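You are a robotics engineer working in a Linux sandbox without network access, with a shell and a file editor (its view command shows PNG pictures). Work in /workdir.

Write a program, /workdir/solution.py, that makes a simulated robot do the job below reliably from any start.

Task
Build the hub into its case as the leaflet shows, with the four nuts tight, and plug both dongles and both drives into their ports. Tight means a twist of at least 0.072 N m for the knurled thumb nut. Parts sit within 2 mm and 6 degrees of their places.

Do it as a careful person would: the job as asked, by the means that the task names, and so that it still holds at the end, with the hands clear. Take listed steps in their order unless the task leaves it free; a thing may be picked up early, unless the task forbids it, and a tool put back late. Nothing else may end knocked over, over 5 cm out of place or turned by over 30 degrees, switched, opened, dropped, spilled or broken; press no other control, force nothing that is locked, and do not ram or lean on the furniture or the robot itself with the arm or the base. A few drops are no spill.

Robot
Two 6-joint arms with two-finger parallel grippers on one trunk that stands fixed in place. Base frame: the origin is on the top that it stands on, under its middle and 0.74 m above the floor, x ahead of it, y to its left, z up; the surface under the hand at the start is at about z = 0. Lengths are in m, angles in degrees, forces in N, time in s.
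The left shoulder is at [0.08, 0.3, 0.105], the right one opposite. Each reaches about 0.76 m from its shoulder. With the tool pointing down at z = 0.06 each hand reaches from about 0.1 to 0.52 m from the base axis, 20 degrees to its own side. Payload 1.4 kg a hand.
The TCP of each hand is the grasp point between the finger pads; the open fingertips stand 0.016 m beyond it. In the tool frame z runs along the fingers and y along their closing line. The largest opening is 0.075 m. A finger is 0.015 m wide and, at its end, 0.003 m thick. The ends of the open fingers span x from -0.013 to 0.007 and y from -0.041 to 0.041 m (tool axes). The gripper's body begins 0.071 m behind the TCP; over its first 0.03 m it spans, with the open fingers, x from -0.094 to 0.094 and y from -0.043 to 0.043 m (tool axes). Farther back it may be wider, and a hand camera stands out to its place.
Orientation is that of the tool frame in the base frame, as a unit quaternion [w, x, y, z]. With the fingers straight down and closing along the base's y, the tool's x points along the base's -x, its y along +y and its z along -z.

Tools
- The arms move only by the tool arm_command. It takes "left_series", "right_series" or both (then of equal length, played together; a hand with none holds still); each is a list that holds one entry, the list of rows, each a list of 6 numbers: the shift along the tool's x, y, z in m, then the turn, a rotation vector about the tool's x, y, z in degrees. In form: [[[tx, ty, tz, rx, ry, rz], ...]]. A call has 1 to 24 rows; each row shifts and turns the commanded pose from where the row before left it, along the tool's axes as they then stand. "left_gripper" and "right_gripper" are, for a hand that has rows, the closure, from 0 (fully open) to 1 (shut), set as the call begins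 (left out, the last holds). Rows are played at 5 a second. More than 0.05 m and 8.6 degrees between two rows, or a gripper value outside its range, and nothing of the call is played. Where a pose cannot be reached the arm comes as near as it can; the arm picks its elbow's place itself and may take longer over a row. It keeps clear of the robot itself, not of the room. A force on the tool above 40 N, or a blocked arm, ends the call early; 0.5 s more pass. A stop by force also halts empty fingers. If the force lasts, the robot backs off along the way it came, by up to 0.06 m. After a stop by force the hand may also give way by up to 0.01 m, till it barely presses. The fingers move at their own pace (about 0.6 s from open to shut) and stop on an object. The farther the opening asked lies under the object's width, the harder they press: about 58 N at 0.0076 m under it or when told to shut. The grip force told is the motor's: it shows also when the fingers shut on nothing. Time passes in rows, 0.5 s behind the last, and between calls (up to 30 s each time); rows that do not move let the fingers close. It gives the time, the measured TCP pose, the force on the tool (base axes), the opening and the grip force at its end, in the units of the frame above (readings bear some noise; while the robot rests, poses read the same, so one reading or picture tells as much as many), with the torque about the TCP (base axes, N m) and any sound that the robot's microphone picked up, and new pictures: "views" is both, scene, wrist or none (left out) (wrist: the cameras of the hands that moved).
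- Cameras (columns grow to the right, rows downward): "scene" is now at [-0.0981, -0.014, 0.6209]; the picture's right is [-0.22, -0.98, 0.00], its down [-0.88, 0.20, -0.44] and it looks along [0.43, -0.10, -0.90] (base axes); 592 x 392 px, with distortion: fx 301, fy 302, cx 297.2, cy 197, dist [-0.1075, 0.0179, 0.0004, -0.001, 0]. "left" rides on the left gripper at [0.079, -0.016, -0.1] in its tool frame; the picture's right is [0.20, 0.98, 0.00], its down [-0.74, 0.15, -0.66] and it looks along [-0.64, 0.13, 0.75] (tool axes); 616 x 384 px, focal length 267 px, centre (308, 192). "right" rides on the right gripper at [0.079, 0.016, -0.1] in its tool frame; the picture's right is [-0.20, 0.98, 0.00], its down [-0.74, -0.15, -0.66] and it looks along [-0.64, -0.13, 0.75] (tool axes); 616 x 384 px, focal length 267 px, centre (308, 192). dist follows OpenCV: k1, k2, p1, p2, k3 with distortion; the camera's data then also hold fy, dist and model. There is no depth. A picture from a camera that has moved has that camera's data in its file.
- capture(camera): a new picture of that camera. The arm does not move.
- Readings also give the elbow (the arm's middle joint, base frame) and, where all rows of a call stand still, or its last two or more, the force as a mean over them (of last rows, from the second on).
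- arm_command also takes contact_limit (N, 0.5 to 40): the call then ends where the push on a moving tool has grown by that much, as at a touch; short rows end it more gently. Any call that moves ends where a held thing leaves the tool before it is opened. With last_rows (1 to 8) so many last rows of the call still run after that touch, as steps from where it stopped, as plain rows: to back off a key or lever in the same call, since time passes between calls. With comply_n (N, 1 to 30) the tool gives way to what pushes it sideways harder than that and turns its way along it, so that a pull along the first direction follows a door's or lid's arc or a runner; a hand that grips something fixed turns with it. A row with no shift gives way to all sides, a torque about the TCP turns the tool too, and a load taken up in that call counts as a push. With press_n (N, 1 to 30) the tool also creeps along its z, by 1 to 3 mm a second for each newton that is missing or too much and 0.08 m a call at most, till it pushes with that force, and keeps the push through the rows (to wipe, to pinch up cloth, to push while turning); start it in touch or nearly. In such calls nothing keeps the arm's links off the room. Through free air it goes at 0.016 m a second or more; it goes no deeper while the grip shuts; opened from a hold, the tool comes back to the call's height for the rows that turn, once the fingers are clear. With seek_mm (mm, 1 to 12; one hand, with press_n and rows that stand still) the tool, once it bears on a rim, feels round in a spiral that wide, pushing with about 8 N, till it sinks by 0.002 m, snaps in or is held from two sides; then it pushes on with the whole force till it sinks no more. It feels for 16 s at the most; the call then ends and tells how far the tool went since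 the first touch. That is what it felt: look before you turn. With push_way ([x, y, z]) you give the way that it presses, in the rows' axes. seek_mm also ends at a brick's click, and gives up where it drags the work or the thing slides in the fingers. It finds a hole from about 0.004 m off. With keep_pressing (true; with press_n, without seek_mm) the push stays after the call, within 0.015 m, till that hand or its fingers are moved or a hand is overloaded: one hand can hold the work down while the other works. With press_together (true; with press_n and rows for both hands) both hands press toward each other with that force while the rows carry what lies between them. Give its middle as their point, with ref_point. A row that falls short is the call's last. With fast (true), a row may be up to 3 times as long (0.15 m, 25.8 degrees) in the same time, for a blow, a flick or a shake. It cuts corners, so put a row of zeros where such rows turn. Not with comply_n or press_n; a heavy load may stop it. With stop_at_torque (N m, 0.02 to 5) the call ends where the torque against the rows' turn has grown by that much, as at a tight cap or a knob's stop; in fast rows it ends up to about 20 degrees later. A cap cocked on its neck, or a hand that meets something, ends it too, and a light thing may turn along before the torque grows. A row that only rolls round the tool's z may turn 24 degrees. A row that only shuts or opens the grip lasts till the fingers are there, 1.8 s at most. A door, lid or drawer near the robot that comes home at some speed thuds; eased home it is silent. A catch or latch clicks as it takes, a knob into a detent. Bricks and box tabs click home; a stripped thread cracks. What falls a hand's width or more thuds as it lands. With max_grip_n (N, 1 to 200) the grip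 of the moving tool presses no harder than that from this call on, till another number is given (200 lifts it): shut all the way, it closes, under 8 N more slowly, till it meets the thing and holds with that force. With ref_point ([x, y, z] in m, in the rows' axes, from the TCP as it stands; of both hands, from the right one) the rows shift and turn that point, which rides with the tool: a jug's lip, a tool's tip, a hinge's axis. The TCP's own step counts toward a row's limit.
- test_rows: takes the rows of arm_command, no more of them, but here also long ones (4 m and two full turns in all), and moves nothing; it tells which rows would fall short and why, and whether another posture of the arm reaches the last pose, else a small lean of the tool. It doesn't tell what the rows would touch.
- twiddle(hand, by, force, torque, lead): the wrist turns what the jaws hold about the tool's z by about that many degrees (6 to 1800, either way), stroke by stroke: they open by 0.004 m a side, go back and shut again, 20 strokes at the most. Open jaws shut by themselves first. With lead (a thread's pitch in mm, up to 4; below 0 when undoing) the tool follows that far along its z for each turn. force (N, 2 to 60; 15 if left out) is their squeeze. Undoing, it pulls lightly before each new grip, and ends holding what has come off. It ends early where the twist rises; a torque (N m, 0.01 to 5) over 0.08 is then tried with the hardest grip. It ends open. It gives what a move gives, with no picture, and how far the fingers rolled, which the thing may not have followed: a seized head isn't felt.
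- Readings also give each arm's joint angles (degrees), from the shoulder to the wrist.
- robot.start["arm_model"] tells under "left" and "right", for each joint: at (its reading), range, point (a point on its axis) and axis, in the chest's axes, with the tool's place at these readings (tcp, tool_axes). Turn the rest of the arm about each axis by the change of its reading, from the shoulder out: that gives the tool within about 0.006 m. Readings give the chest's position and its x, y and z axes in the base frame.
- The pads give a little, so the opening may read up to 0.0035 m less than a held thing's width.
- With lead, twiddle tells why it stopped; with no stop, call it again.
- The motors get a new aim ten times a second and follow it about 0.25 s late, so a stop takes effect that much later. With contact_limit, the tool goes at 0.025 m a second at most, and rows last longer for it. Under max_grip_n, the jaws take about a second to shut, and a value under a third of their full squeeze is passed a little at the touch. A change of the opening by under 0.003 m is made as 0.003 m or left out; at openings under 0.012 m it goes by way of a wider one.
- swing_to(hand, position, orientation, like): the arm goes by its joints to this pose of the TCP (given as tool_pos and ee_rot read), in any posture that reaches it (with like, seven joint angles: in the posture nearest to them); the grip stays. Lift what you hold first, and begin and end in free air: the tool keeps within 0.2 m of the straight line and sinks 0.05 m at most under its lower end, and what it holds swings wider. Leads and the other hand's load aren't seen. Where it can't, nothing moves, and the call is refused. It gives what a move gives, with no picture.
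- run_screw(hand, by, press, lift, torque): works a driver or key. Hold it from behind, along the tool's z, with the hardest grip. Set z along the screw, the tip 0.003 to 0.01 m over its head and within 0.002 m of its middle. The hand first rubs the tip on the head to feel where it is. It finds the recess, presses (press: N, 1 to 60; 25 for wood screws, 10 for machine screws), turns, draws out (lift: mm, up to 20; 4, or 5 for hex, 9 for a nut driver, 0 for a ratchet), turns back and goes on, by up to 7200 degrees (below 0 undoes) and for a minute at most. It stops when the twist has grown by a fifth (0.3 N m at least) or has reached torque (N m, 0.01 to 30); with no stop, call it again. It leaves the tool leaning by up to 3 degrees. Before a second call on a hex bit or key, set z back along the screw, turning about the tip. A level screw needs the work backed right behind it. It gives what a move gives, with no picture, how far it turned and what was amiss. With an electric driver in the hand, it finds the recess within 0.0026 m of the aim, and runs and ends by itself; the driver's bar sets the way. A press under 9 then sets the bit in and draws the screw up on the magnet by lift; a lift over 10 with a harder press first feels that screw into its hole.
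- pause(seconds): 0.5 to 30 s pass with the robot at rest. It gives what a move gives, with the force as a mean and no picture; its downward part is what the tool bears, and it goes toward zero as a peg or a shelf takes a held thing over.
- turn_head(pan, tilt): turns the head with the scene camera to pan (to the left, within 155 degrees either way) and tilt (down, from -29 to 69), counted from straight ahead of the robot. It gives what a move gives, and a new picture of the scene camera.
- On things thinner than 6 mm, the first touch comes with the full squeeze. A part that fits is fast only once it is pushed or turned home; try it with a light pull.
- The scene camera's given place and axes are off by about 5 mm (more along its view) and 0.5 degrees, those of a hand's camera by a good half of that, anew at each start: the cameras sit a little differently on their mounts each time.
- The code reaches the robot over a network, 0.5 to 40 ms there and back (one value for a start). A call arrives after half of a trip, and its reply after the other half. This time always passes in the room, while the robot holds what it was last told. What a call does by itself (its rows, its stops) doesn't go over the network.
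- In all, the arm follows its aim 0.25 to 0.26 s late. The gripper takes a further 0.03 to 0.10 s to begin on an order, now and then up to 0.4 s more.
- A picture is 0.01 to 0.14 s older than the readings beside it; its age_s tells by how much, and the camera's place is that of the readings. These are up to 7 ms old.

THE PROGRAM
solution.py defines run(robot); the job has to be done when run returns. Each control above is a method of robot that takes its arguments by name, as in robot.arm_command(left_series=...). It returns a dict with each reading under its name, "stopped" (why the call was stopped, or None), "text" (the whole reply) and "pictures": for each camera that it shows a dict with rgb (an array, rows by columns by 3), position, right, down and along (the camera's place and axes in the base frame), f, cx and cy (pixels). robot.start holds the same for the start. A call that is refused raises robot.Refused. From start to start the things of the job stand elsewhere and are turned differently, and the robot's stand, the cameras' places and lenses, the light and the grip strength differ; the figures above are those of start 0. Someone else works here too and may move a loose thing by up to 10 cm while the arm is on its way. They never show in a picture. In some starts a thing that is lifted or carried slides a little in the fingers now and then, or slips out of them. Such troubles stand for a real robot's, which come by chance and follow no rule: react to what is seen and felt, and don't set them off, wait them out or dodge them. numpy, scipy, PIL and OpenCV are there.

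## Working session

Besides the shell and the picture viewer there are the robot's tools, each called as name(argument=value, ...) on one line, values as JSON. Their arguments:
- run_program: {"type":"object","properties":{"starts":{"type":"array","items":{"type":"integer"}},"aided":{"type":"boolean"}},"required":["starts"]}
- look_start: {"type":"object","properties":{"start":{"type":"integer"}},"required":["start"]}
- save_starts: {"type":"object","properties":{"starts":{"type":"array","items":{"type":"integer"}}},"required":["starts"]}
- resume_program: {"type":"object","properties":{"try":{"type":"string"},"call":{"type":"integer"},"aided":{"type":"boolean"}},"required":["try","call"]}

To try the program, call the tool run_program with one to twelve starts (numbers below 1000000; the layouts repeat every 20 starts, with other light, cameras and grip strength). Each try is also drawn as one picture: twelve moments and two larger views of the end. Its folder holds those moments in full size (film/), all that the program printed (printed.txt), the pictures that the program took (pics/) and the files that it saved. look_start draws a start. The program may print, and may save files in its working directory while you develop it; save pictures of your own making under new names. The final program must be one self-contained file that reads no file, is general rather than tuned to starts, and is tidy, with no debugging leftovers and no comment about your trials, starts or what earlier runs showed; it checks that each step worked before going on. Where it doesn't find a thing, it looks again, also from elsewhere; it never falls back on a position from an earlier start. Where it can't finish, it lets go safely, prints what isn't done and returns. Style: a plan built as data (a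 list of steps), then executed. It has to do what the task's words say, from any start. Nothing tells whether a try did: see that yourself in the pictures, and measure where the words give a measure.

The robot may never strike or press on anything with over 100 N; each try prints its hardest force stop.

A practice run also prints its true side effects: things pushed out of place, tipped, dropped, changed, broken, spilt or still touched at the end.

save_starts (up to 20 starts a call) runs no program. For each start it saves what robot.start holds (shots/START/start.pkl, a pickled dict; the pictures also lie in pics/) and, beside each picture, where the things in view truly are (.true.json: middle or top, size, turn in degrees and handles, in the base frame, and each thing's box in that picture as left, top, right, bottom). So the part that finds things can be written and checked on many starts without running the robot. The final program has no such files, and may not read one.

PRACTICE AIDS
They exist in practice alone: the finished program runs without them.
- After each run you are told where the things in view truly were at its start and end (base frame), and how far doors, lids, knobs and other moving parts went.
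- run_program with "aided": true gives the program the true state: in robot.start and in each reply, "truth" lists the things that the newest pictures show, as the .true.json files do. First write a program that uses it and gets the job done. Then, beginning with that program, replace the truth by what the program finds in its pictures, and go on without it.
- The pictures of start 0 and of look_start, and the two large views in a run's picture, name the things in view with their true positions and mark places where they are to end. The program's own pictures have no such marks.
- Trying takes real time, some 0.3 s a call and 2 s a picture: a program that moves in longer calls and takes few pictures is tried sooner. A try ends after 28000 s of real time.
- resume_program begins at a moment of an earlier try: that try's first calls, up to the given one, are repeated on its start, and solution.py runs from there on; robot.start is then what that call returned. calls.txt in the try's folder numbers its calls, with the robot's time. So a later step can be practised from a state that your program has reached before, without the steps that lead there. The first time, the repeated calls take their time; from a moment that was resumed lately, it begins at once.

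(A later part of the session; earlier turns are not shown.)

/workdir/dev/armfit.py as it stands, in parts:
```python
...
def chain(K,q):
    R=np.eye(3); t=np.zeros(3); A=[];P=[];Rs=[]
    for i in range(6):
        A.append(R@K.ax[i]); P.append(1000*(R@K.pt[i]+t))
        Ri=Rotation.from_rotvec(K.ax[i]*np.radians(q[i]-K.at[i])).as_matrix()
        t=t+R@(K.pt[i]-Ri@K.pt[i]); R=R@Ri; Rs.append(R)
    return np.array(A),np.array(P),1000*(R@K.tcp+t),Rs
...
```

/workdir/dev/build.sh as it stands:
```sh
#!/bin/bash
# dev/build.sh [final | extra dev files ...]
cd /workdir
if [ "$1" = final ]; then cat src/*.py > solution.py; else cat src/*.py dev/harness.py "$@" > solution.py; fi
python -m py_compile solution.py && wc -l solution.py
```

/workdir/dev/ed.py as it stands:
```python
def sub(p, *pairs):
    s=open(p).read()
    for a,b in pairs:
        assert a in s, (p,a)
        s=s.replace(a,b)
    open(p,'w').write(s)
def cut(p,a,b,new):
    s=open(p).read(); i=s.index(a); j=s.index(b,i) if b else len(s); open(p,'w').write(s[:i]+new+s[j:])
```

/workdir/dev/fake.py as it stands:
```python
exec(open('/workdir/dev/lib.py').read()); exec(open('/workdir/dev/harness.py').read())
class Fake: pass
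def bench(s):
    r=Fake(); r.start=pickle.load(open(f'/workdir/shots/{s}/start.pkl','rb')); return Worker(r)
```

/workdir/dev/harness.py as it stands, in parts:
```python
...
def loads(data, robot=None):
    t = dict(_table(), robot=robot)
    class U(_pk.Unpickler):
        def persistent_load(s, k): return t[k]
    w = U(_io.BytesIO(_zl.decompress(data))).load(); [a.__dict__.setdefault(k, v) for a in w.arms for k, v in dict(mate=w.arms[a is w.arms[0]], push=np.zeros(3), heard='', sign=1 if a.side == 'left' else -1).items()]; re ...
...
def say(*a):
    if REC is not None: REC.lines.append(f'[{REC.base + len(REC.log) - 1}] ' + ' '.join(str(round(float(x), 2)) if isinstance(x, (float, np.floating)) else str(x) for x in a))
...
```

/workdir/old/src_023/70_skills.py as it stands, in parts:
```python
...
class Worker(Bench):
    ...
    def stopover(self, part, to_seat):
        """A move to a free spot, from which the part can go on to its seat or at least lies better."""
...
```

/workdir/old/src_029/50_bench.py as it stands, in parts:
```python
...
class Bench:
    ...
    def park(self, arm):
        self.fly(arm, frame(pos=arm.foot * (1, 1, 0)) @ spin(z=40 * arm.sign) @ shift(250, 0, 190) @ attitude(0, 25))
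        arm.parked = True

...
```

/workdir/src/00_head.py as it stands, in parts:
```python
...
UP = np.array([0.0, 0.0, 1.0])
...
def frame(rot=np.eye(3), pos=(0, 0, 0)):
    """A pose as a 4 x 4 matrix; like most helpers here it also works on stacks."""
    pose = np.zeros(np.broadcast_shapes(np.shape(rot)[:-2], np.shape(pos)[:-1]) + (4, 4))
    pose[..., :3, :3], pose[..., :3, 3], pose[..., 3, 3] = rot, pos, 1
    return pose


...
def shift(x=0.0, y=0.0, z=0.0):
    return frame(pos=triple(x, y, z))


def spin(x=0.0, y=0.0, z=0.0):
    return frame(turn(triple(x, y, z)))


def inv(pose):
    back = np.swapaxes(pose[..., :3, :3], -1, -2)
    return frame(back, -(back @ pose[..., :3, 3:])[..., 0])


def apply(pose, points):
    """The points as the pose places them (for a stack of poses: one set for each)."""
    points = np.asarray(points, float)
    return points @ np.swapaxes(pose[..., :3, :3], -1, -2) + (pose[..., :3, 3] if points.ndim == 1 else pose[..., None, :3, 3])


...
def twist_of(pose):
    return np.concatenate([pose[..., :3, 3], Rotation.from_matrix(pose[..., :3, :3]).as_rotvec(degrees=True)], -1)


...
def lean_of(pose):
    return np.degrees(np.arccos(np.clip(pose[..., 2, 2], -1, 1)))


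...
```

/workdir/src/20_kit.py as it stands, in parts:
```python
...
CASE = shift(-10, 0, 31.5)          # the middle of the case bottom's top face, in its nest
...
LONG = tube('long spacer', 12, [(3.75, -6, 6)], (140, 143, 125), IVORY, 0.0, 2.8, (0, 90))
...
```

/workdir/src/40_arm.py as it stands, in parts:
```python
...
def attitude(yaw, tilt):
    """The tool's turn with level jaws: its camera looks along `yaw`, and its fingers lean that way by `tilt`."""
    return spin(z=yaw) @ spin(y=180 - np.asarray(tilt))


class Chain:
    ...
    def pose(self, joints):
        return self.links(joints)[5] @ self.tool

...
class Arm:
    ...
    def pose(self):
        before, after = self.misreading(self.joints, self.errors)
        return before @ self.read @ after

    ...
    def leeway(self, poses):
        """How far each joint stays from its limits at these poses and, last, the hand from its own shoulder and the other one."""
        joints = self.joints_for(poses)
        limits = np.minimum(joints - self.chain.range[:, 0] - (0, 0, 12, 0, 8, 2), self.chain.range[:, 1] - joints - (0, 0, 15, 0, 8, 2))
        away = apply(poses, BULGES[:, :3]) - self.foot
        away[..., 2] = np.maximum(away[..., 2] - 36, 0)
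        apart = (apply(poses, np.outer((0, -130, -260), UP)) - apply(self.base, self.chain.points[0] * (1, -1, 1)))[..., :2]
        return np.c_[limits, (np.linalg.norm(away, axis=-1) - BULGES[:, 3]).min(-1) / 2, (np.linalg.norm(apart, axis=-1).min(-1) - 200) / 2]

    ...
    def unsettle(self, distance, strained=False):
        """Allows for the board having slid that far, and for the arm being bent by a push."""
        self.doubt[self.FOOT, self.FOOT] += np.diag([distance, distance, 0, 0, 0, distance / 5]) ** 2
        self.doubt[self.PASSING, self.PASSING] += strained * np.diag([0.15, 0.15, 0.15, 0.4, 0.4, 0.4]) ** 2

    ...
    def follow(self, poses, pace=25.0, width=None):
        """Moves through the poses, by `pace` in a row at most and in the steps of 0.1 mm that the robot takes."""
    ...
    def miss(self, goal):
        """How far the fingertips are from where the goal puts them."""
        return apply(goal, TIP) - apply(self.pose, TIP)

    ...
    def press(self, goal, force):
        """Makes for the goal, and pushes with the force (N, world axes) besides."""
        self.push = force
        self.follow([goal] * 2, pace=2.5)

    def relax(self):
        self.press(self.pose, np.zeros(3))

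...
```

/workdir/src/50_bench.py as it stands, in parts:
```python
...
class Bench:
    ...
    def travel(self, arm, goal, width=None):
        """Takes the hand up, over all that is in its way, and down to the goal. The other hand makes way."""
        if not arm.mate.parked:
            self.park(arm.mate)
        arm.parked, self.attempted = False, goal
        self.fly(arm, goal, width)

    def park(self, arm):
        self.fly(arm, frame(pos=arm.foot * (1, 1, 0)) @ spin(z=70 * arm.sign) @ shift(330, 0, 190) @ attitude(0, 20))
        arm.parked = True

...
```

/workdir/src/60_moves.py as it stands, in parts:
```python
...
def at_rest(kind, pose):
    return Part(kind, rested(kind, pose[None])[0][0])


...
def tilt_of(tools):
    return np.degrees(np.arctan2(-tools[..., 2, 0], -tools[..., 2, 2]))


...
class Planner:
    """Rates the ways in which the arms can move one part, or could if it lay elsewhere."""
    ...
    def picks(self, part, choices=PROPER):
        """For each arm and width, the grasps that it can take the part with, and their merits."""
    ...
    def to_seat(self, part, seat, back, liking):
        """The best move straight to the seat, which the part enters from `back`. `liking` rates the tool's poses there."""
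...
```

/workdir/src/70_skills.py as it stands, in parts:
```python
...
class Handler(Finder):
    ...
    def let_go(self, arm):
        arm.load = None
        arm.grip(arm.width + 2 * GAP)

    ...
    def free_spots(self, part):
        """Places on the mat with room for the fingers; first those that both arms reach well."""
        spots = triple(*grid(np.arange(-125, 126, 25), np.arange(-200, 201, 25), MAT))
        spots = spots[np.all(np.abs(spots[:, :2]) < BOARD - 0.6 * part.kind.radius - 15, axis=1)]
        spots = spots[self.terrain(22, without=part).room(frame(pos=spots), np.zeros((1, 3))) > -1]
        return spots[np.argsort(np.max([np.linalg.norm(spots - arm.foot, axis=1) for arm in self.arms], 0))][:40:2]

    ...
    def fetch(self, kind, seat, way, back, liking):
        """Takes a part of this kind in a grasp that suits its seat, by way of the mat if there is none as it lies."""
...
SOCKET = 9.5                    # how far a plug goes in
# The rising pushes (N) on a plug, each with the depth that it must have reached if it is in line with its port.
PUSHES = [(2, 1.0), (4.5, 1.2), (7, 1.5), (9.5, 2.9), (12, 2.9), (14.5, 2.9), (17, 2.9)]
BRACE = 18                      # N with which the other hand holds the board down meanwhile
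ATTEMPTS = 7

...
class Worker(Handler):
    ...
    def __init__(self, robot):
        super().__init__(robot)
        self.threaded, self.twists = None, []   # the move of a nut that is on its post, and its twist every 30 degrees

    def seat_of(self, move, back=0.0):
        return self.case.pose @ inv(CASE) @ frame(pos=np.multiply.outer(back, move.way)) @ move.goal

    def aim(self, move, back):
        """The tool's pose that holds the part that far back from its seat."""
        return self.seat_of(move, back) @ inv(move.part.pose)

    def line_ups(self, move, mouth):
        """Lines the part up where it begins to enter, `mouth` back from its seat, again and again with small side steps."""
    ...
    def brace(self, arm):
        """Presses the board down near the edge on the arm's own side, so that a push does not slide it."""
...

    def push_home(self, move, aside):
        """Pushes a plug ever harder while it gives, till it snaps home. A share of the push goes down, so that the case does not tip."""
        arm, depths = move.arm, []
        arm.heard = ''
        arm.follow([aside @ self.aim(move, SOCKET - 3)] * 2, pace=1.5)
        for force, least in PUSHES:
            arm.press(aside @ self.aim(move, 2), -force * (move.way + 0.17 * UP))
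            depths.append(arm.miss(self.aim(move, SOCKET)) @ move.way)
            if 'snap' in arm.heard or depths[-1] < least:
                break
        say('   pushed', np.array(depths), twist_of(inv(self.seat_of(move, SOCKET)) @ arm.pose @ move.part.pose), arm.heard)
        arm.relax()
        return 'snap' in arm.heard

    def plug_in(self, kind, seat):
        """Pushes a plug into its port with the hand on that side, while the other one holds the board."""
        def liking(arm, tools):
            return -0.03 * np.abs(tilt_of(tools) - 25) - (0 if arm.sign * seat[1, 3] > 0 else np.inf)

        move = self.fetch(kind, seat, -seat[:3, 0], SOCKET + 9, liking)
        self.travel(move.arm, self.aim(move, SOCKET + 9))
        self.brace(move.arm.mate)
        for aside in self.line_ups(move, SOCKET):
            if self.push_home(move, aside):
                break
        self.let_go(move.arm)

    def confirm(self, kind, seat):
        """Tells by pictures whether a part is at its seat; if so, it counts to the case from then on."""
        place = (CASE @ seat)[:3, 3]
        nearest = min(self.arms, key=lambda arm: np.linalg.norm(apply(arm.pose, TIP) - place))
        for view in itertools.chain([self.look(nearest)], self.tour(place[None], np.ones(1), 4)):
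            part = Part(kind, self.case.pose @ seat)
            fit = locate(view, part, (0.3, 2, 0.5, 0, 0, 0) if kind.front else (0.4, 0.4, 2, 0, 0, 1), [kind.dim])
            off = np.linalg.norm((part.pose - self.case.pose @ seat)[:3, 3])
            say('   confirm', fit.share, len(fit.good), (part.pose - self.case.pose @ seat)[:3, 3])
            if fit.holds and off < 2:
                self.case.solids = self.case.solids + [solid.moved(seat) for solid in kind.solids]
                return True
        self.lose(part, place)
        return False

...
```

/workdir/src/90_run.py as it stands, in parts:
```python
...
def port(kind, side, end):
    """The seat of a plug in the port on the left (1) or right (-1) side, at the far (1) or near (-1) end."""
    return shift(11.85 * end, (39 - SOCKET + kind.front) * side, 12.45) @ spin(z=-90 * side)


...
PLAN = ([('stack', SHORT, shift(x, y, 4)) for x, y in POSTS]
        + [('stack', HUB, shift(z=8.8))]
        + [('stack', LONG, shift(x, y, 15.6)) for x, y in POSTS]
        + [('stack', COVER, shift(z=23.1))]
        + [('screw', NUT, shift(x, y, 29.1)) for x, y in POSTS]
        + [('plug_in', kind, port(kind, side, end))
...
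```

```bash
cd /workdir && cat > /tmp/e4.py <<'EOF'
exec(open('/workdir/dev/ed.py').read())
sub('/workdir/src/50_bench.py',("spin(z=70 * arm.sign) @ shift(330, 0, 190) @ attitude(0, 20)","spin(z=40 * arm.sign) @ shift(250, 0, 190) @ attitude(0, 25)"))
sub('/workdir/src/40_arm.py',("(np.linalg.norm(apart, axis=-1).min(-1) - 200) / 2]","(np.linalg.norm(apart, axis=-1).min(-1) - 90) / 15]"),
("apply(self.base, self.chain.points[0] * (1, -1, 1)))","self.mate.foot)"))
p='/workdir/src/70_skills.py'
sub(p,("""# The rising pushes (N) on a plug, each with the depth that it must have reached if it is in line with its port.
PUSHES = [(2, 1.0), (4.5, 1.2), (7, 1.5), (9.5, 2.9), (12, 2.9), (14.5, 2.9), (17, 2.9)]
BRACE = 18                      # N with which the other hand holds the board down meanwhile
""","""# The rising pushes (N) on a plug, each with how far it is past the port's rim by then if it is in line.
PUSHES = [(4, 0.5), (7, 1.2), (10, 1.9), (12.5, 2.6), (15, 3.9), (17.5, 3.9), (19, 3.9)]
BRACE = 18                      # N with which the other hand holds the board down during the harder ones
"""),
("""        self.threaded, self.twists = None, []   # the move of a nut that is on its post, and its twist every 30 degrees
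""","""        self.threaded, self.twists = None, []   # the move of a nut that is on its post, and its twist every 30 degrees
        self.rim = 0.0                          # the least depth at which the plug in hand has been stopped
"""))
cut(p,"    def push_home(self, move, aside):","    def confirm(self, kind, seat):",'''    def push_home(self, move, aside):
        """Pushes a plug ever harder while it gives, till it snaps home. A share of the push goes down, so that the case does not tip."""
        arm, mouth = move.arm, self.aim(move, SOCKET)
        arm.follow([aside @ self.aim(move, SOCKET - 3)] * 2, pace=1.5)
        depth, depths = arm.miss(mouth) @ move.way, []
        for force, least in PUSHES:
            if force > 8 and not arm.mate.push.any():
                self.brace(arm.mate)
            arm.press(aside @ self.aim(move, max(SOCKET - depth - 2, 2)), -force * (move.way + 0.17 * UP))
            depth = arm.miss(mouth) @ move.way
            depths.append(depth)
            self.rim = min(self.rim, depth)
            if 'snap' in arm.heard or depth < self.rim + least or np.linalg.norm(arm.miss(mouth) - depth * move.way) > 3.2:
                break
        say('   pushed', np.array(depths), twist_of(inv(self.seat_of(move, SOCKET)) @ arm.pose @ move.part.pose), arm.heard)

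    def plug_in(self, kind, seat):
        """Pushes a plug into its port with the hand on that side, while the other one holds the board."""
        def liking(arm, tools):
            return -0.03 * np.abs(tilt_of(tools) - 25) - (0 if arm.sign * seat[1, 3] > 0 else np.inf)

        move = self.fetch(kind, seat, -seat[:3, 0], SOCKET + 9, liking)
        arm, arm.heard, self.rim = move.arm, '', 0.3
        self.travel(arm, self.aim(move, SOCKET + 9))
        for aside in self.line_ups(move, SOCKET):
            with contextlib.suppress(Trouble):
                self.push_home(move, aside)
            for each in (arm, arm.mate):
                each.unsettle(1.0 * (not arm.mate.parked))
                if each.push.any():
                    each.relax()
            if 'snap' in arm.heard:
                break
            arm.follow([frame(pos=move.way * (arm.miss(self.aim(move, SOCKET + 3)) @ move.way)) @ arm.pose] * 2, pace=2.5)
        self.let_go(arm)

''')
sub(p,("arm, arm.heard, self.rim = move.arm, '', 0.3","arm, move.arm.heard, self.rim = move.arm, '', 0.3"))
EOF
python /tmp/e4.py; cat > /tmp/t.py <<'EOF'
exec(open('/workdir/dev/fake.py').read())
for s,step in ((22,8),(31,7)):
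    w=loads(open(glob.glob(f'/workdir/runs/030_start{s}/state_{step}_*')[0],'rb').read())
    for p in w.loose:
        if p.kind is LONG:
            pl=Planner(w,p); print(s,p.pose[:3,3],lean_of(p.pose),[(a.side,wd,len(h)) for a,wd,h,m in pl.picks(p)])
# a dongle on the mat, to either port
for s in (23,32):
    w=loads(open(glob.glob(f'/workdir/runs/030_start{s}/state_14_*')[0],'rb').read())
    for xy,yaw in (((-100,-50),-60),((-75,75),30),((100,0),150),((40,-70),-120),((120,180),90)):
      for kind,seat in (PLAN[14][1:],PLAN[15][1:],PLAN[16][1:]):
        part=at_rest(kind,shift(*xy)@spin(z=yaw)); keep=list(w.loose); w.loose.append(part); t=time.time(); out=[]
        liking=lambda arm,tools: -0.03*np.abs(tilt_of(tools)-25)-(0 if arm.sign*seat[1,3]>0 else np.inf)
        seating=CASE@seat,(SOCKET+9)*-seat[:3,0],liking
        m=Planner(w,part).to_seat(part,*seating); r='direct' if m else 'via' if Planner(w,part).stopover(part,w.free_spots(part),*seating) else 'NONE'
        print(f'{s} {xy} {kind.name[:3]}{int(np.sign(seat[1,3]))} {r} {time.time()-t:.0f}s',end=' | '); w.loose=keep
      print()
EOF
OMP_NUM_THREADS=1 python /tmp/t.py
```

```text
22 [-154.56 -162.89    6.05] 0.0 [('left', 7.5, 8)]
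31 [-156.99  148.21    3.75] 89.99999999999999 [('left', 7.5, 3), ('right', 7.5, 3)]
31 [-154.2  -123.82    6.05] 0.0 [('left', 7.5, 19)]
23 (-100, -50) don1 direct 0s | 23 (-100, -50) don-1 direct 0s | 23 (-100, -50) red1 direct 0s | 
23 (-75, 75) don1 direct 0s | 23 (-75, 75) don-1 direct 0s | 23 (-75, 75) red1 direct 0s | 
23 (100, 0) don1 via 1s | 23 (100, 0) don-1 via 1s | 23 (100, 0) red1 via 1s | 
23 (40, -70) don1 via 1s | 23 (40, -70) don-1 direct 0s | 23 (40, -70) red1 via 1s | 
23 (120, 180) don1 via 1s | 23 (120, 180) don-1 via 1s | 23 (120, 180) red1 direct 0s | 
32 (-100, -50) don1 direct 0s | 32 (-100, -50) don-1 via 1s | 32 (-100, -50) red1 direct 0s | 
32 (-75, 75) don1 direct 0s | 32 (-75, 75) don-1 direct 0s | 32 (-75, 75) red1 direct 0s | 
32 (100, 0) don1 via 1s | 32 (100, 0) don-1 via 1s | 32 (100, 0) red1 via 1s | 
32 (40, -70) don1 direct 0s | 32 (40, -70) don-1 via 1s | 32 (40, -70) red1 direct 0s | 
32 (120, 180) don1 direct 0s | 32 (120, 180) don-1 via 1s | 32 (120, 180) red1 direct 0s | 
```

```bash
cd /workdir && dev/build.sh
```

```text
1789 solution.py
```

run_program(starts=[22,23,26,27,29,31,32,33,36,39], aided=true)

```text
start 22: the program ran to its end; ended at 2362 s after 1034 calls; force stops 0; side effects: none; picture: runs/032_start22/film.png
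truly, at the start (base frame, m): soldered hub middle [0.321, 0.08, 0.028], turned -90.0 degrees; case cover middle [0.321, -0.19, 0.026], turned -90.0 degrees; knurled thumb nut middle [0.463, -0.164, 0.015], turned -32.0 degrees; knurled thumb nut middle [0.439, 0.161, 0.015], turned 110.0 degrees; short dongle middle [0.399, 0.055, 0.023], turned -90.0 degrees; long drive middle [0.387, -0.21, 0.023], turned -90.0 degrees; short dongle middle [0.399, -0.165, 0.023], turned -90.0 degrees; long drive middle [0.387, 0.1, 0.023], turned -90.0 degrees; yellow towel middle [0.311, 0.331, 0.022], its own corners [[0.363, 0.442, 0.007], [0.267, 0.43, 0.001], [0.25, 0.373, 0.009], [0.389, 0.239, 0.001]], 20% lying open; case bottom middle [0.311, -0.055, 0.043], turned -90.0 degrees; case kit board middle [0.321, -0.055, 0.015], turned -90.0 degrees; hub case leaflet middle [0.597, -0.032, 0.133], turned -90.0 degrees; teal t-shirt middle [0.268, -0.629, 0.046], its own corners (two of the hem, then the upper outer ends) [[0.169, -0.586, 0.002], [0.201, -0.605, 0.001], [0.171, -0.669, 0.03], [0.171, -0.654, 0.004]], the middle of its top edge [0.326, -0.65, 0.078], 12% lying open
truly, at the end (base frame, m): soldered hub middle [0.311, -0.055, 0.044], turned -90.0 degrees; case cover middle [0.321, -0.19, 0.026], turned -90.0 degrees; short spacer middle [0.335, -0.078, 0.036], turned -151.0 degrees; long spacer middle [0.288, -0.078, 0.047], turned -22.0 degrees; long spacer middle [0.335, -0.078, 0.047], turned -170.0 degrees; long spacer middle [0.288, -0.031, 0.047], turned 0.0 degrees; short spacer middle [0.288, -0.078, 0.036], turned -134.0 degrees; long spacer middle [0.329, -0.032, 0.053], turned -19.0 degrees; knurled thumb nut middle [0.463, -0.164, 0.015],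 turned -32.0 degrees; knurled thumb nut middle [0.37, -0.049, 0.015], turned 147.0 degrees; short dongle middle [0.399, 0.055, 0.023], turned -90.0 degrees; long drive middle [0.387, -0.21, 0.023], turned -90.0 degrees; short dongle middle [0.399, -0.165, 0.023], turned -90.0 degrees; long drive middle [0.387, 0.1, 0.023], turned -90.0 degrees; teal t-shirt middle [0.268, -0.629, 0.046], its own corners (two of the hem, then the upper outer ends) [[0.169, -0.586, 0.002], [0.201, -0.605, 0.001], [0.171, -0.669, 0.03], [0.171, -0.654, 0.004]], the middle of its top edge [0.326, -0.65, 0.078], 12% lying open; yellow towel middle [0.311, 0.331, 0.022], its own corners [[0.363, 0.442, 0.007], [0.267, 0.43, 0.001], [0.25, 0.373, 0.009], [0.389, 0.239, 0.001]], 20% lying open
[324] RETRY the jaws did not close on the long spacer
[373] RETRY the long spacer is not at its seat
[593] RETRY the long spacer is not to be found
[785] RETRY the long spacer is not to be found
[1029] RETRY the long spacer is not to be found
[1034] ENDED the long spacer is not to be found
[300] STEP 8 stack long spacer [23.4 23.4 15.6]

start 23: the program ran to its end; ended at 2538 s after 1271 calls; force stops 0; side effects: none; picture: runs/032_start23/film.png
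truly, at the start (base frame, m): soldered hub middle [0.371, 0.08, 0.028], turned -90.0 degrees; case cover middle [0.371, -0.19, 0.026], turned -90.0 degrees; knurled thumb nut middle [0.389, -0.108, 0.015], turned -18.0 degrees; short dongle middle [0.449, 0.055, 0.023], turned -90.0 degrees; long drive middle [0.437, -0.21, 0.023], turned -90.0 degrees; short dongle middle [0.449, -0.165, 0.023], turned -90.0 degrees; long drive middle [0.437, 0.1, 0.023], turned -90.0 degrees; yellow towel middle [0.361, 0.331, 0.022], its own corners [[0.413, 0.442, 0.007], [0.317, 0.43, 0.001], [0.3, 0.373, 0.009], [0.439, 0.239, 0.001]], 20% lying open; case bottom middle [0.361, -0.055, 0.043], turned -90.0 degrees; case kit board middle [0.371, -0.055, 0.015], turned -90.0 degrees; teal t-shirt middle [0.318, -0.629, 0.046], its own corners (two of the hem, then the upper outer ends) [[0.219, -0.586, 0.002], [0.251, -0.605, 0.001], [0.221, -0.669, 0.03], [0.221, -0.654, 0.004]], the middle of its top edge [0.376, -0.65, 0.078], 12% lying open; hub case leaflet middle [0.64, -0.036, 0.133], turned -89.0 degrees
truly, at the end (base frame, m): soldered hub middle [0.358, -0.054, 0.044], turned -90.0 degrees; case cover middle [0.359, -0.054, 0.055], turned -90.0 degrees; long spacer middle [0.336, -0.031, 0.047], turned 159.0 degrees; short spacer middle [0.382, -0.031, 0.036], turned 5.0 degrees; long spacer middle [0.382, -0.031, 0.047], turned 4.0 degrees; short spacer middle [0.335, -0.031, 0.036], turned -48.0 degrees; long spacer middle [0.382, -0.078, 0.047], turned 21.0 degrees; knurled thumb nut middle [0.382, -0.031, 0.061], turned -24.0 degrees; knurled thumb nut middle [0.335, -0.077, 0.061], turned 19.0 degrees; knurled thumb nut middle [0.336, -0.031, 0.061],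 turned -36.0 degrees; short dongle middle [0.447, 0.055, 0.023], turned -90.0 degrees; long drive middle [0.427, -0.211, 0.023], turned -92.0 degrees; short dongle middle [0.347, -0.02, 0.044], turned 179.0 degrees; long drive middle [0.436, 0.099, 0.023], turned -90.0 degrees; teal t-shirt middle [0.318, -0.629, 0.046], its own corners (two of the hem, then the upper outer ends) [[0.219, -0.586, 0.002], [0.251, -0.605, 0.001], [0.221, -0.669, 0.03], [0.221, -0.654, 0.004]], the middle of its top edge [0.376, -0.65, 0.078], 12% lying open; yellow towel middle [0.361, 0.331, 0.022], its own corners [[0.413, 0.442, 0.007], [0.317, 0.43, 0.001], [0.3, 0.373, 0.009], [0.439, 0.239, 0.001]], 20% lying open
[1248] RETRY no hand can move the dongle
[1252] RETRY no hand can move the dongle
[1256] RETRY no hand can move the dongle
[1260] RETRY no hand can move the dongle
[1264] RETRY no hand can move the dongle
[1271] ENDED no hand can move the dongle
[1240] STEP 15 plug_in dongle [ 11.85 -41.5   12.45]

start 26: the program ran to its end; ended at 2310 s after 1004 calls; force stops 0; side effects: hc base is still touched; picture: runs/032_start26/film.png
truly, at the start (base frame, m): soldered hub middle [0.371, 0.18, 0.028], turned -90.0 degrees; case cover middle [0.371, -0.09, 0.026], turned -90.0 degrees; knurled thumb nut middle [0.489, 0.065, 0.015], turned 50.0 degrees; knurled thumb nut middle [0.41, 0.129, 0.015], turned -80.0 degrees; knurled thumb nut middle [0.503, 0.11, 0.015], turned 29.0 degrees; short dongle middle [0.449, 0.155, 0.023], turned -90.0 degrees; long drive middle [0.437, -0.11, 0.023], turned -90.0 degrees; short dongle middle [0.449, -0.065, 0.023], turned -90.0 degrees; long drive middle [0.437, 0.2, 0.023], turned -90.0 degrees; yellow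 towel middle [0.361, 0.431, 0.022], its own corners [[0.413, 0.542, 0.007], [0.317, 0.53, 0.001], [0.3, 0.473, 0.009], [0.439, 0.339, 0.001]], 20% lying open; teal t-shirt middle [0.318, -0.529, 0.046], its own corners (two of the hem, then the upper outer ends) [[0.219, -0.486, 0.002], [0.251, -0.505, 0.001], [0.221, -0.569, 0.03], [0.221, -0.554, 0.004]], the middle of its top edge [0.376, -0.55, 0.078], 12% lying open; case bottom middle [0.361, 0.045, 0.043], turned -90.0 degrees; case kit board middle [0.371, 0.045, 0.015], turned -90.0 degrees; hub case leaflet middle [0.65, 0.035, 0.133], turned -90.0 degrees
truly, at the end (base frame, m): soldered hub middle [0.363, 0.222, 0.022], turned -65.0 degrees; case cover middle [0.371, -0.09, 0.026], turned -90.0 degrees; short spacer middle [0.226, 0.446, 0.136], turned -119.0 degrees; long spacer middle [0.156, 0.006, 0.006], turned -95.0 degrees; short spacer middle [0.265, 0.46, 0.157], turned -14.0 degrees; short spacer middle [0.208, 0.489, 0.141], turned -53.0 degrees; short dongle middle [0.449, 0.155, 0.023], turned -90.0 degrees; long drive middle [0.437, -0.11, 0.023], turned -90.0 degrees; short dongle middle [0.449, -0.065, 0.023], turned -90.0 degrees; long drive middle [0.437, 0.2, 0.023], turned -90.0 degrees; case bottom middle [0.235, 0.473, 0.155], turned -68.0 degrees; teal t-shirt middle [0.318, -0.529, 0.046], its own corners (two of the hem, then the upper outer ends) [[0.219, -0.486, 0.002], [0.251, -0.505, 0.001], [0.221, -0.569, 0.03], [0.221, -0.554, 0.004]], the middle of its top edge [0.376, -0.55, 0.078], 12% lying open; yellow towel middle [0.361, 0.431, 0.022], its own corners [[0.413, 0.542, 0.007], [0.317, 0.53, 0.001], [0.3, 0.473, 0.009], [0.439, 0.339, 0.001]], 20% lying open
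[569] RETRY the short spacer is not to be found
[677] RETRY the short spacer is not to be found
[788] RETRY the short spacer is not to be found
[899] RETRY the short spacer is not to be found
[999] RETRY the short spacer is not to be found
[1004] ENDED the short spacer is not to be found
[305] STEP 3 stack short spacer [23.4 23.4  4. ]

start 27: the program ran to its end; ended at 2200 s after 1156 calls; force stops 0; side effects: none; picture: runs/032_start27/film.png
truly, at the start (base frame, m): soldered hub middle [0.371, 0.13, 0.028], turned -90.0 degrees; case cover middle [0.371, -0.14, 0.026], turned -90.0 degrees; knurled thumb nut middle [0.451, 0.207, 0.015], turned -100.0 degrees; short dongle middle [0.449, 0.105, 0.023], turned -90.0 degrees; long drive middle [0.437, -0.16, 0.023], turned -90.0 degrees; short dongle middle [0.449, -0.115, 0.023], turned -90.0 degrees; long drive middle [0.437, 0.15, 0.023], turned -90.0 degrees; yellow towel middle [0.361, 0.381, 0.022], its own corners [[0.413, 0.492, 0.007], [0.317, 0.48, 0.001], [0.3, 0.423, 0.009], [0.439, 0.289, 0.001]], 20% lying open; teal t-shirt middle [0.318, -0.579, 0.046], its own corners (two of the hem, then the upper outer ends) [[0.219, -0.536, 0.002], [0.251, -0.555, 0.001], [0.221, -0.619, 0.03], [0.221, -0.604, 0.004]], the middle of its top edge [0.376, -0.6, 0.078], 12% lying open; case bottom middle [0.361, -0.005, 0.043], turned -90.0 degrees; case kit board middle [0.371, -0.005, 0.015], turned -90.0 degrees; hub case leaflet middle [0.643, -0.021, 0.133], turned -89.0 degrees
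truly, at the end (base frame, m): soldered hub middle [0.361, -0.002, 0.044], turned -91.0 degrees; case cover middle [0.361, -0.002, 0.055], turned -91.0 degrees; short spacer middle [0.384, 0.022, 0.036], turned -66.0 degrees; long spacer middle [0.384, -0.025, 0.047], turned 47.0 degrees; long spacer middle [0.384, 0.021, 0.047], turned -9.0 degrees; long spacer middle [0.337, -0.025, 0.047], turned -62.0 degrees; short spacer middle [0.338, 0.022, 0.036], turned -18.0 degrees; long spacer middle [0.338, 0.022, 0.047], turned 67.0 degrees; knurled thumb nut middle [0.384, 0.022, 0.061], turned 53.0 degrees; knurled thumb nut middle [0.337, 0.022, 0.061], turned -146.0 degrees; knurled thumb nut middle [0.384, -0.025, 0.061], turned -6.0 degrees; knurled thumb nut middle [0.337, -0.025, 0.061], turned -112.0 degrees; short dongle middle [0.349, 0.032, 0.044], turned 179.0 degrees; long drive middle [0.373, 0.044, 0.044], turned 179.0 degrees; short dongle middle [0.372, -0.036, 0.044], turned -1.0 degrees; long drive middle [0.349, -0.047, 0.045], turned 0.0 degrees
[214] RETRY the long spacer is not where it was
[1081] STEP 17 plug_in blue drive [-11.85 -65.5   12.45]

start 29: the program ran to its end; ended at 2502 s after 1027 calls; force stops 0; side effects: hc base is still touched; picture: runs/032_start29/film.png
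truly, at the start (base frame, m): soldered hub middle [0.371, 0.08, 0.028], turned -90.0 degrees; case cover middle [0.371, -0.19, 0.026], turned -90.0 degrees; knurled thumb nut middle [0.407, 0.187, 0.005], turned -136.0 degrees; knurled thumb nut middle [0.364, 0.176, 0.006], turned -151.0 degrees; knurled thumb nut middle [0.46, -0.253, 0.015], turned 3.0 degrees; knurled thumb nut middle [0.504, -0.081, 0.015], turned -164.0 degrees; short dongle middle [0.449, 0.055, 0.023], turned -90.0 degrees; long drive middle [0.437, -0.21, 0.023], turned -90.0 degrees; short dongle middle [0.449, -0.165, 0.023], turned -90.0 degrees; long drive middle [0.437, 0.1, 0.023], turned -90.0 degrees; yellow towel middle [0.361, 0.331, 0.022], its own corners [[0.413, 0.442, 0.007], [0.317, 0.43, 0.001], [0.3, 0.373, 0.009], [0.439, 0.239, 0.001]], 20% lying open; case bottom middle [0.361, -0.055, 0.043], turned -90.0 degrees; case kit board middle [0.371, -0.055, 0.015], turned -90.0 degrees; teal t-shirt middle [0.318, -0.629, 0.046], its own corners (two of the hem, then the upper outer ends) [[0.219, -0.586, 0.002], [0.251, -0.605, 0.001], [0.221, -0.669, 0.03], [0.221, -0.654, 0.004]], the middle of its top edge [0.376, -0.65, 0.078], 12% lying open; hub case leaflet middle [0.644, -0.034, 0.133], turned -89.0 degrees
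truly, at the end (base frame, m): soldered hub middle [0.383, -0.013, 0.028], turned -83.0 degrees; case cover middle [0.411, -0.281, 0.026], turned -83.0 degrees; short spacer middle [0.331, -0.566, 0.149], turned -169.0 degrees; long spacer middle [0.266, -0.181, 0.016], turned 122.0 degrees; long spacer middle [0.333, 0.016, 0.016], turned 84.0 degrees; short spacer middle [0.324, -0.523, 0.131], turned 91.0 degrees; short spacer middle [0.295, -0.298, 0.019], turned -81.0 degrees; knurled thumb nut middle [0.407, 0.187, 0.005], turned -136.0 degrees; knurled thumb nut middle [0.364, 0.176, 0.006], turned -151.0 degrees; knurled thumb nut middle [0.504, -0.334, 0.015], turned 9.0 degrees; knurled thumb nut middle [0.531, -0.158, 0.015], turned -158.0 degrees; short dongle middle [0.462, -0.029, 0.023], turned -84.0 degrees; long drive middle [0.477, -0.293, 0.023], turned -84.0 degrees; short dongle middle [0.484, -0.248, 0.023], turned -84.0 degrees; long drive middle [0.446, 0.014, 0.023], turned -84.0 degrees; case bottom middle [0.305, -0.55, 0.137], turned 100.0 degrees
[573] RETRY the short spacer is not to be found
[684] RETRY the short spacer is not to be found
[796] RETRY the short spacer is not to be found
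[907] RETRY the short spacer is not to be found
[1022] RETRY the short spacer is not to be found
[1027] ENDED the short spacer is not to be found
[296] STEP 2 stack short spacer [ 23.4 -23.4   4. ]

start 31: the program ran to its end; ended at 2133 s after 932 calls; force stops 0; side effects: none; picture: runs/032_start31/film.png
truly, at the start (base frame, m): soldered hub middle [0.271, 0.08, 0.028], turned -90.0 degrees; case cover middle [0.271, -0.19, 0.026], turned -90.0 degrees; long spacer middle [0.114, 0.093, 0.003], turned 92.0 degrees; knurled thumb nut middle [0.233, -0.186, 0.015], turned -10.0 degrees; knurled thumb nut middle [0.262, -0.134, 0.015], turned -104.0 degrees; knurled thumb nut middle [0.243, -0.232, 0.015], turned 67.0 degrees; knurled thumb nut middle [0.406, -0.247, 0.015], turned -22.0 degrees; short dongle middle [0.349, 0.055, 0.023], turned -90.0 degrees; long drive middle [0.337, -0.21, 0.023], turned -90.0 degrees; short dongle middle [0.349, -0.165, 0.023], turned -90.0 degrees; long drive middle [0.337, 0.1, 0.023], turned -90.0 degrees; yellow towel middle [0.261, 0.331, 0.022], its own corners [[0.313, 0.442, 0.007], [0.217, 0.43, 0.001], [0.2, 0.373, 0.009], [0.339, 0.239, 0.001]], 20% lying open; hub case leaflet middle [0.536, -0.061, 0.133], turned -91.0 degrees; case bottom middle [0.261, -0.055, 0.043], turned -90.0 degrees; case kit board middle [0.271, -0.055, 0.015], turned -90.0 degrees; teal t-shirt middle [0.218, -0.629, 0.046], its own corners (two of the hem, then the upper outer ends) [[0.119, -0.586, 0.002], [0.151, -0.605, 0.001], [0.121, -0.669, 0.03], [0.121, -0.654, 0.004]], the middle of its top edge [0.276, -0.65, 0.078], 12% lying open
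truly, at the end (base frame, m): soldered hub middle [0.271, 0.08, 0.028], turned -90.0 degrees; case cover middle [0.282, -0.237, 0.012], turned -85.0 degrees; short spacer middle [0.313, -0.186, 0.029], turned -60.0 degrees; long spacer middle [0.127, -0.077, 0.016], turned -46.0 degrees; short spacer middle [0.359, -0.191, 0.029], turned -97.0 degrees; long spacer middle [0.114, 0.093, 0.003], turned 92.0 degrees; short spacer middle [0.364, -0.144, 0.029], turned -42.0 degrees; knurled thumb nut middle [0.245, -0.178, 0.015], turned -41.0 degrees; knurled thumb nut middle [0.27, -0.134, 0.015], turned -102.0 degrees; knurled thumb nut middle [0.246, -0.224, 0.015], turned 45.0 degrees; short dongle middle [0.349, 0.055, 0.023], turned -90.0 degrees; long drive middle [0.35, -0.224, 0.018], turned -149.0 degrees; short dongle middle [0.354, -0.118, 0.014], turned 178.0 degrees; long drive middle [0.337, 0.1, 0.023], turned -90.0 degrees; yellow towel middle [0.261, 0.331, 0.022], its own corners [[0.313, 0.442, 0.007], [0.217, 0.43, 0.001], [0.2, 0.373, 0.009], [0.339, 0.239, 0.001]], 20% lying open; teal t-shirt middle [0.218, -0.629, 0.046], its own corners (two of the hem, then the upper outer ends) [[0.119, -0.586, 0.002], [0.151, -0.605, 0.001], [0.121, -0.669, 0.03], [0.121, -0.654, 0.004]], the middle of its top edge [0.276, -0.65, 0.078], 12% lying open
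[494] RETRY the short spacer is not to be found
[607] RETRY the short spacer is not to be found
[710] RETRY the short spacer is not to be found
[819] RETRY the short spacer is not to be found
[928] RETRY the short spacer is not to be found
[932] ENDED the short spacer is not to be found
[230] STEP 3 stack short spacer [23.4 23.4  4. ]

start 32: the program ran to its end; ended at 2264 s after 1209 calls; force stops 0; side effects: none; picture: runs/032_start32/film.png
truly, at the start (base frame, m): soldered hub middle [0.271, 0.18, 0.028], turned -90.0 degrees; case cover middle [0.271, -0.09, 0.026], turned -90.0 degrees; knurled thumb nut middle [0.231, 0.127, 0.015], turned 30.0 degrees; knurled thumb nut middle [0.392, 0.033, 0.015], turned -53.0 degrees; knurled thumb nut middle [0.266, -0.018, 0.015], turned 177.0 degrees; knurled thumb nut middle [0.228, -0.004, 0.015], turned -177.0 degrees; short dongle middle [0.349, 0.155, 0.023], turned -90.0 degrees; long drive middle [0.337, -0.11, 0.023], turned -90.0 degrees; short dongle middle [0.349, -0.065, 0.023], turned -90.0 degrees; long drive middle [0.337, 0.2, 0.023], turned -90.0 degrees; yellow towel middle [0.261, 0.431, 0.022], its own corners [[0.313, 0.542, 0.007], [0.217, 0.53, 0.001], [0.2, 0.473, 0.009], [0.339, 0.339, 0.001]], 20% lying open; hub case leaflet middle [0.543, 0.069, 0.133], turned -91.0 degrees; teal t-shirt middle [0.218, -0.529, 0.046], its own corners (two of the hem, then the upper outer ends) [[0.119, -0.486, 0.002], [0.151, -0.505, 0.001], [0.121, -0.569, 0.03], [0.121, -0.554, 0.004]], the middle of its top edge [0.276, -0.55, 0.078], 12% lying open; case bottom middle [0.261, 0.045, 0.043], turned -90.0 degrees; case kit board middle [0.271, 0.045, 0.015], turned -90.0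 degrees
truly, at the end (base frame, m): soldered hub middle [0.261, 0.045, 0.044], turned -90.0 degrees; case cover middle [0.261, 0.045, 0.055], turned -90.0 degrees; knurled thumb nut middle [0.237, 0.022, 0.061], turned 24.0 degrees; knurled thumb nut middle [0.284, 0.022, 0.061], turned -23.0 degrees; knurled thumb nut middle [0.237, 0.068, 0.061], turned -143.0 degrees; knurled thumb nut middle [0.284, 0.068, 0.061], turned -124.0 degrees; short dongle middle [0.249, 0.078, 0.044], turned -180.0 degrees; long drive middle [0.273, 0.091, 0.044], turned 180.0 degrees; short dongle middle [0.273, 0.011, 0.044], turned 0.0 degrees; long drive middle [0.249, -0.001, 0.044], turned 0.0 degrees; teal t-shirt middle [0.218, -0.529, 0.046], its own corners (two of the hem, then the upper outer ends) [[0.119, -0.486, 0.002], [0.151, -0.505, 0.001], [0.121, -0.569, 0.03], [0.121, -0.554, 0.004]], the middle of its top edge [0.276, -0.55, 0.078], 12% lying open; yellow towel middle [0.261, 0.431, 0.022], its own corners [[0.313, 0.542, 0.007], [0.217, 0.53, 0.001], [0.2, 0.473, 0.009], [0.339, 0.339, 0.001]], 20% lying open; case bottom middle [0.26, 0.045, 0.043], turned -90.0 degrees
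[321] RETRY the long spacer is not at its seat
[1149] STEP 17 plug_in blue drive [-11.85 -65.5   12.45]

start 33: the program ran to its end; ended at 2338 s after 1247 calls; force stops 0; side effects: none; picture: runs/032_start33/film.png
truly, at the start (base frame, m): soldered hub middle [0.371, 0.03, 0.028], turned -90.0 degrees; case cover middle [0.371, -0.24, 0.026], turned -90.0 degrees; knurled thumb nut middle [0.439, -0.163, 0.015], turned 142.0 degrees; knurled thumb nut middle [0.463, 0.15, 0.006], turned 149.0 degrees; short dongle middle [0.449, 0.005, 0.023], turned -90.0 degrees; long drive middle [0.437, -0.26, 0.023], turned -90.0 degrees; short dongle middle [0.449, -0.215, 0.023], turned -90.0 degrees; long drive middle [0.437, 0.05, 0.023], turned -90.0 degrees; yellow towel middle [0.361, 0.281, 0.022], its own corners [[0.413, 0.392, 0.007], [0.317, 0.38, 0.001], [0.3, 0.323, 0.009], [0.439, 0.189, 0.001]], 20% lying open; case bottom middle [0.361, -0.105, 0.043], turned -90.0 degrees; case kit board middle [0.371, -0.105, 0.015], turned -90.0 degrees; hub case leaflet middle [0.638, -0.082, 0.133], turned -90.0 degrees; teal t-shirt middle [0.318, -0.679, 0.046], its own corners (two of the hem, then the upper outer ends) [[0.219, -0.636, 0.002], [0.251, -0.655, 0.001], [0.221, -0.719, 0.03], [0.221, -0.704, 0.004]], the middle of its top edge [0.376, -0.7, 0.078], 12% lying open; blue test lead middle [0.393, 0.72, 0.002]
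truly, at the end (base frame, m): soldered hub middle [0.36, -0.106, 0.044], turned -90.0 degrees; case cover middle [0.36, -0.106, 0.055], turned -90.0 degrees; short spacer middle [0.383, -0.083, 0.036], turned -108.0 degrees; long spacer middle [0.384, -0.129, 0.047], turned -46.0 degrees; short spacer middle [0.337, -0.082, 0.036], turned -26.0 degrees; long spacer middle [0.337, -0.083, 0.047], turned 156.0 degrees; long spacer middle [0.384, -0.083, 0.047], turned 62.0 degrees; knurled thumb nut middle [0.337, -0.082, 0.061], turned -158.0 degrees; knurled thumb nut middle [0.384, -0.129, 0.061], turned -2.0 degrees; knurled thumb nut middle [0.384, -0.082, 0.061], turned -68.0 degrees; short dongle middle [0.349, -0.072, 0.044], turned -180.0 degrees; long drive middle [0.372, -0.06, 0.044], turned -180.0 degrees; short dongle middle [0.372, -0.14, 0.044], turned 0.0 degrees; long drive middle [0.349, -0.152, 0.044], turned 0.0 degrees; yellow towel middle [0.361, 0.281, 0.022], its own corners [[0.413, 0.392, 0.007], [0.317, 0.38, 0.001], [0.3, 0.323, 0.009], [0.439, 0.189, 0.001]], 20% lying open; teal t-shirt middle [0.318, -0.679, 0.046], its own corners (two of the hem, then the upper outer ends) [[0.219, -0.636, 0.002], [0.251, -0.655, 0.001], [0.221, -0.719, 0.03], [0.221, -0.704, 0.004]], the middle of its top edge [0.376, -0.7, 0.078], 12% lying open
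[282] RETRY the long spacer is not where it was
[1201] STEP 17 plug_in blue drive [-11.85 -65.5   12.45]

start 36: the program ran to its end; ended at 2932 s after 1472 calls; force stops 0; side effects: none; picture: runs/032_start36/film.png
truly, at the start (base frame, m): soldered hub middle [0.321, 0.08, 0.028], turned -90.0 degrees; case cover middle [0.321, -0.19, 0.026], turned -90.0 degrees; long spacer middle [0.165, -0.087, 0.003], turned 90.0 degrees; knurled thumb nut middle [0.28, 0.089, 0.015], turned 135.0 degrees; knurled thumb nut middle [0.373, -0.054, 0.015], turned -2.0 degrees; knurled thumb nut middle [0.467, -0.097, 0.015], turned 168.0 degrees; knurled thumb nut middle [0.316, -0.263, 0.015], turned -172.0 degrees; short dongle middle [0.399, 0.055, 0.023], turned -90.0 degrees; long drive middle [0.387, -0.21, 0.023], turned -90.0 degrees; short dongle middle [0.399, -0.165, 0.023], turned -90.0 degrees; long drive middle [0.387, 0.1, 0.023], turned -90.0 degrees; yellow towel middle [0.311, 0.331, 0.022], its own corners [[0.363, 0.442, 0.007], [0.267, 0.43, 0.001], [0.25, 0.373, 0.009], [0.389, 0.239, 0.001]], 20% lying open; case bottom middle [0.311, -0.055, 0.043], turned -90.0 degrees; case kit board middle [0.321, -0.055, 0.015], turned -90.0 degrees; hub case leaflet middle [0.586, -0.055, 0.133], turned -90.0 degrees; teal t-shirt middle [0.268, -0.629, 0.046], its own corners (two of the hem, then the upper outer ends) [[0.169, -0.586, 0.002], [0.201, -0.605, 0.001], [0.171, -0.669, 0.03], [0.171, -0.654, 0.004]], the middle of its top edge [0.326, -0.65, 0.078], 12% lying open
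truly, at the end (base frame, m): soldered hub middle [0.311, -0.055, 0.044], turned -90.0 degrees; case cover middle [0.311, -0.055, 0.055], turned -90.0 degrees; long spacer middle [0.287, -0.031, 0.047], turned -20.0 degrees; short spacer middle [0.334, -0.031, 0.036], turned -27.0 degrees; long spacer middle [0.334, -0.031, 0.047], turned 151.0 degrees; short spacer middle [0.287, -0.031, 0.036], turned -27.0 degrees; long spacer middle [0.287, -0.078, 0.047], turned -47.0 degrees; long spacer middle [0.334, -0.078, 0.047], turned 13.0 degrees; knurled thumb nut middle [0.334, -0.078, 0.061], turned -143.0 degrees; knurled thumb nut middle [0.287, -0.031, 0.061], turned 53.0 degrees; knurled thumb nut middle [0.334, -0.031, 0.061], turned -39.0 degrees; knurled thumb nut middle [0.287, -0.078, 0.061], turned -82.0 degrees; short dongle middle [0.299, -0.021, 0.044], turned -180.0 degrees; long drive middle [0.323, -0.009, 0.044], turned -180.0 degrees; short dongle middle [0.323, -0.088, 0.044], turned 0.0 degrees; long drive middle [0.299, -0.101, 0.044], turned 0.0 degrees
[172] MISSING ['nut']
[1028] RETRY the nut is not to be found
[1381] STEP 17 plug_in blue drive [-11.85 -65.5   12.45]

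start 39: the program ran to its end; ended at 2090 s after 1116 calls; force stops 0; side effects: none; picture: runs/032_start39/film.png
truly, at the start (base frame, m): soldered hub middle [0.371, 0.23, 0.028], turned -90.0 degrees; case cover middle [0.371, -0.04, 0.026], turned -90.0 degrees; knurled thumb nut middle [0.411, 0.322, 0.006], turned 0.0 degrees; knurled thumb nut middle [0.425, 0.15, 0.015], turned -168.0 degrees; knurled thumb nut middle [0.336, 0.175, 0.015], turned 89.0 degrees; short dongle middle [0.449, 0.205, 0.023], turned -90.0 degrees; long drive middle [0.437, -0.06, 0.023], turned -90.0 degrees; short dongle middle [0.449, -0.015, 0.023], turned -90.0 degrees; long drive middle [0.437, 0.25, 0.023], turned -90.0 degrees; teal t-shirt middle [0.318, -0.479, 0.046], its own corners (two of the hem, then the upper outer ends) [[0.219, -0.436, 0.002], [0.251, -0.455, 0.001], [0.221, -0.519, 0.03], [0.221, -0.504, 0.004]], the middle of its top edge [0.376, -0.5, 0.078], 12% lying open; yellow towel middle [0.361, 0.481, 0.022], its own corners [[0.413, 0.592, 0.007], [0.317, 0.58, 0.001], [0.3, 0.523, 0.009], [0.439, 0.389, 0.001]], 20% lying open; case bottom middle [0.361, 0.095, 0.043], turned -90.0 degrees; case kit board middle [0.371, 0.095, 0.015], turned -90.0 degrees; hub case leaflet middle [0.636, 0.095, 0.133], turned -90.0 degrees
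truly, at the end (base frame, m): soldered hub middle [0.36, 0.095, 0.044], turned -90.0 degrees; case cover middle [0.361, 0.095, 0.055], turned -90.0 degrees; short spacer middle [0.337, 0.072, 0.036], turned -150.0 degrees; long spacer middle [0.337, 0.072, 0.047], turned 144.0 degrees; knurled thumb nut middle [0.384, 0.118, 0.061], turned -42.0 degrees; knurled thumb nut middle [0.384, 0.072, 0.061], turned 129.0 degrees; knurled thumb nut middle [0.337, 0.118, 0.061], turned -118.0 degrees; knurled thumb nut middle [0.337, 0.072, 0.061], turned 99.0 degrees; short dongle middle [0.348, 0.129, 0.044], turned -180.0 degrees; long drive middle [0.372, 0.141, 0.044], turned -180.0 degrees; short dongle middle [0.373, 0.061, 0.044], turned 0.0 degrees; long drive middle [0.349, 0.049, 0.044], turned -1.0 degrees; teal t-shirt middle [0.318, -0.479, 0.046], its own corners (two of the hem, then the upper outer ends) [[0.219, -0.436, 0.002], [0.251, -0.455, 0.001], [0.221, -0.519, 0.03], [0.221, -0.504, 0.004]], the middle of its top edge [0.376, -0.5, 0.078], 12% lying open; yellow towel middle [0.361, 0.481, 0.022], its own corners [[0.413, 0.592, 0.007], [0.317, 0.58, 0.001], [0.3, 0.523, 0.009], [0.439, 0.389, 0.001]], 20% lying open; case bottom middle [0.36, 0.095, 0.043], turned -90.0 degrees; case kit board middle [0.371, 0.095, 0.015], turned -90.0 degrees
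[1054] STEP 17 plug_in blue drive [-11.85 -65.5   12.45]
```

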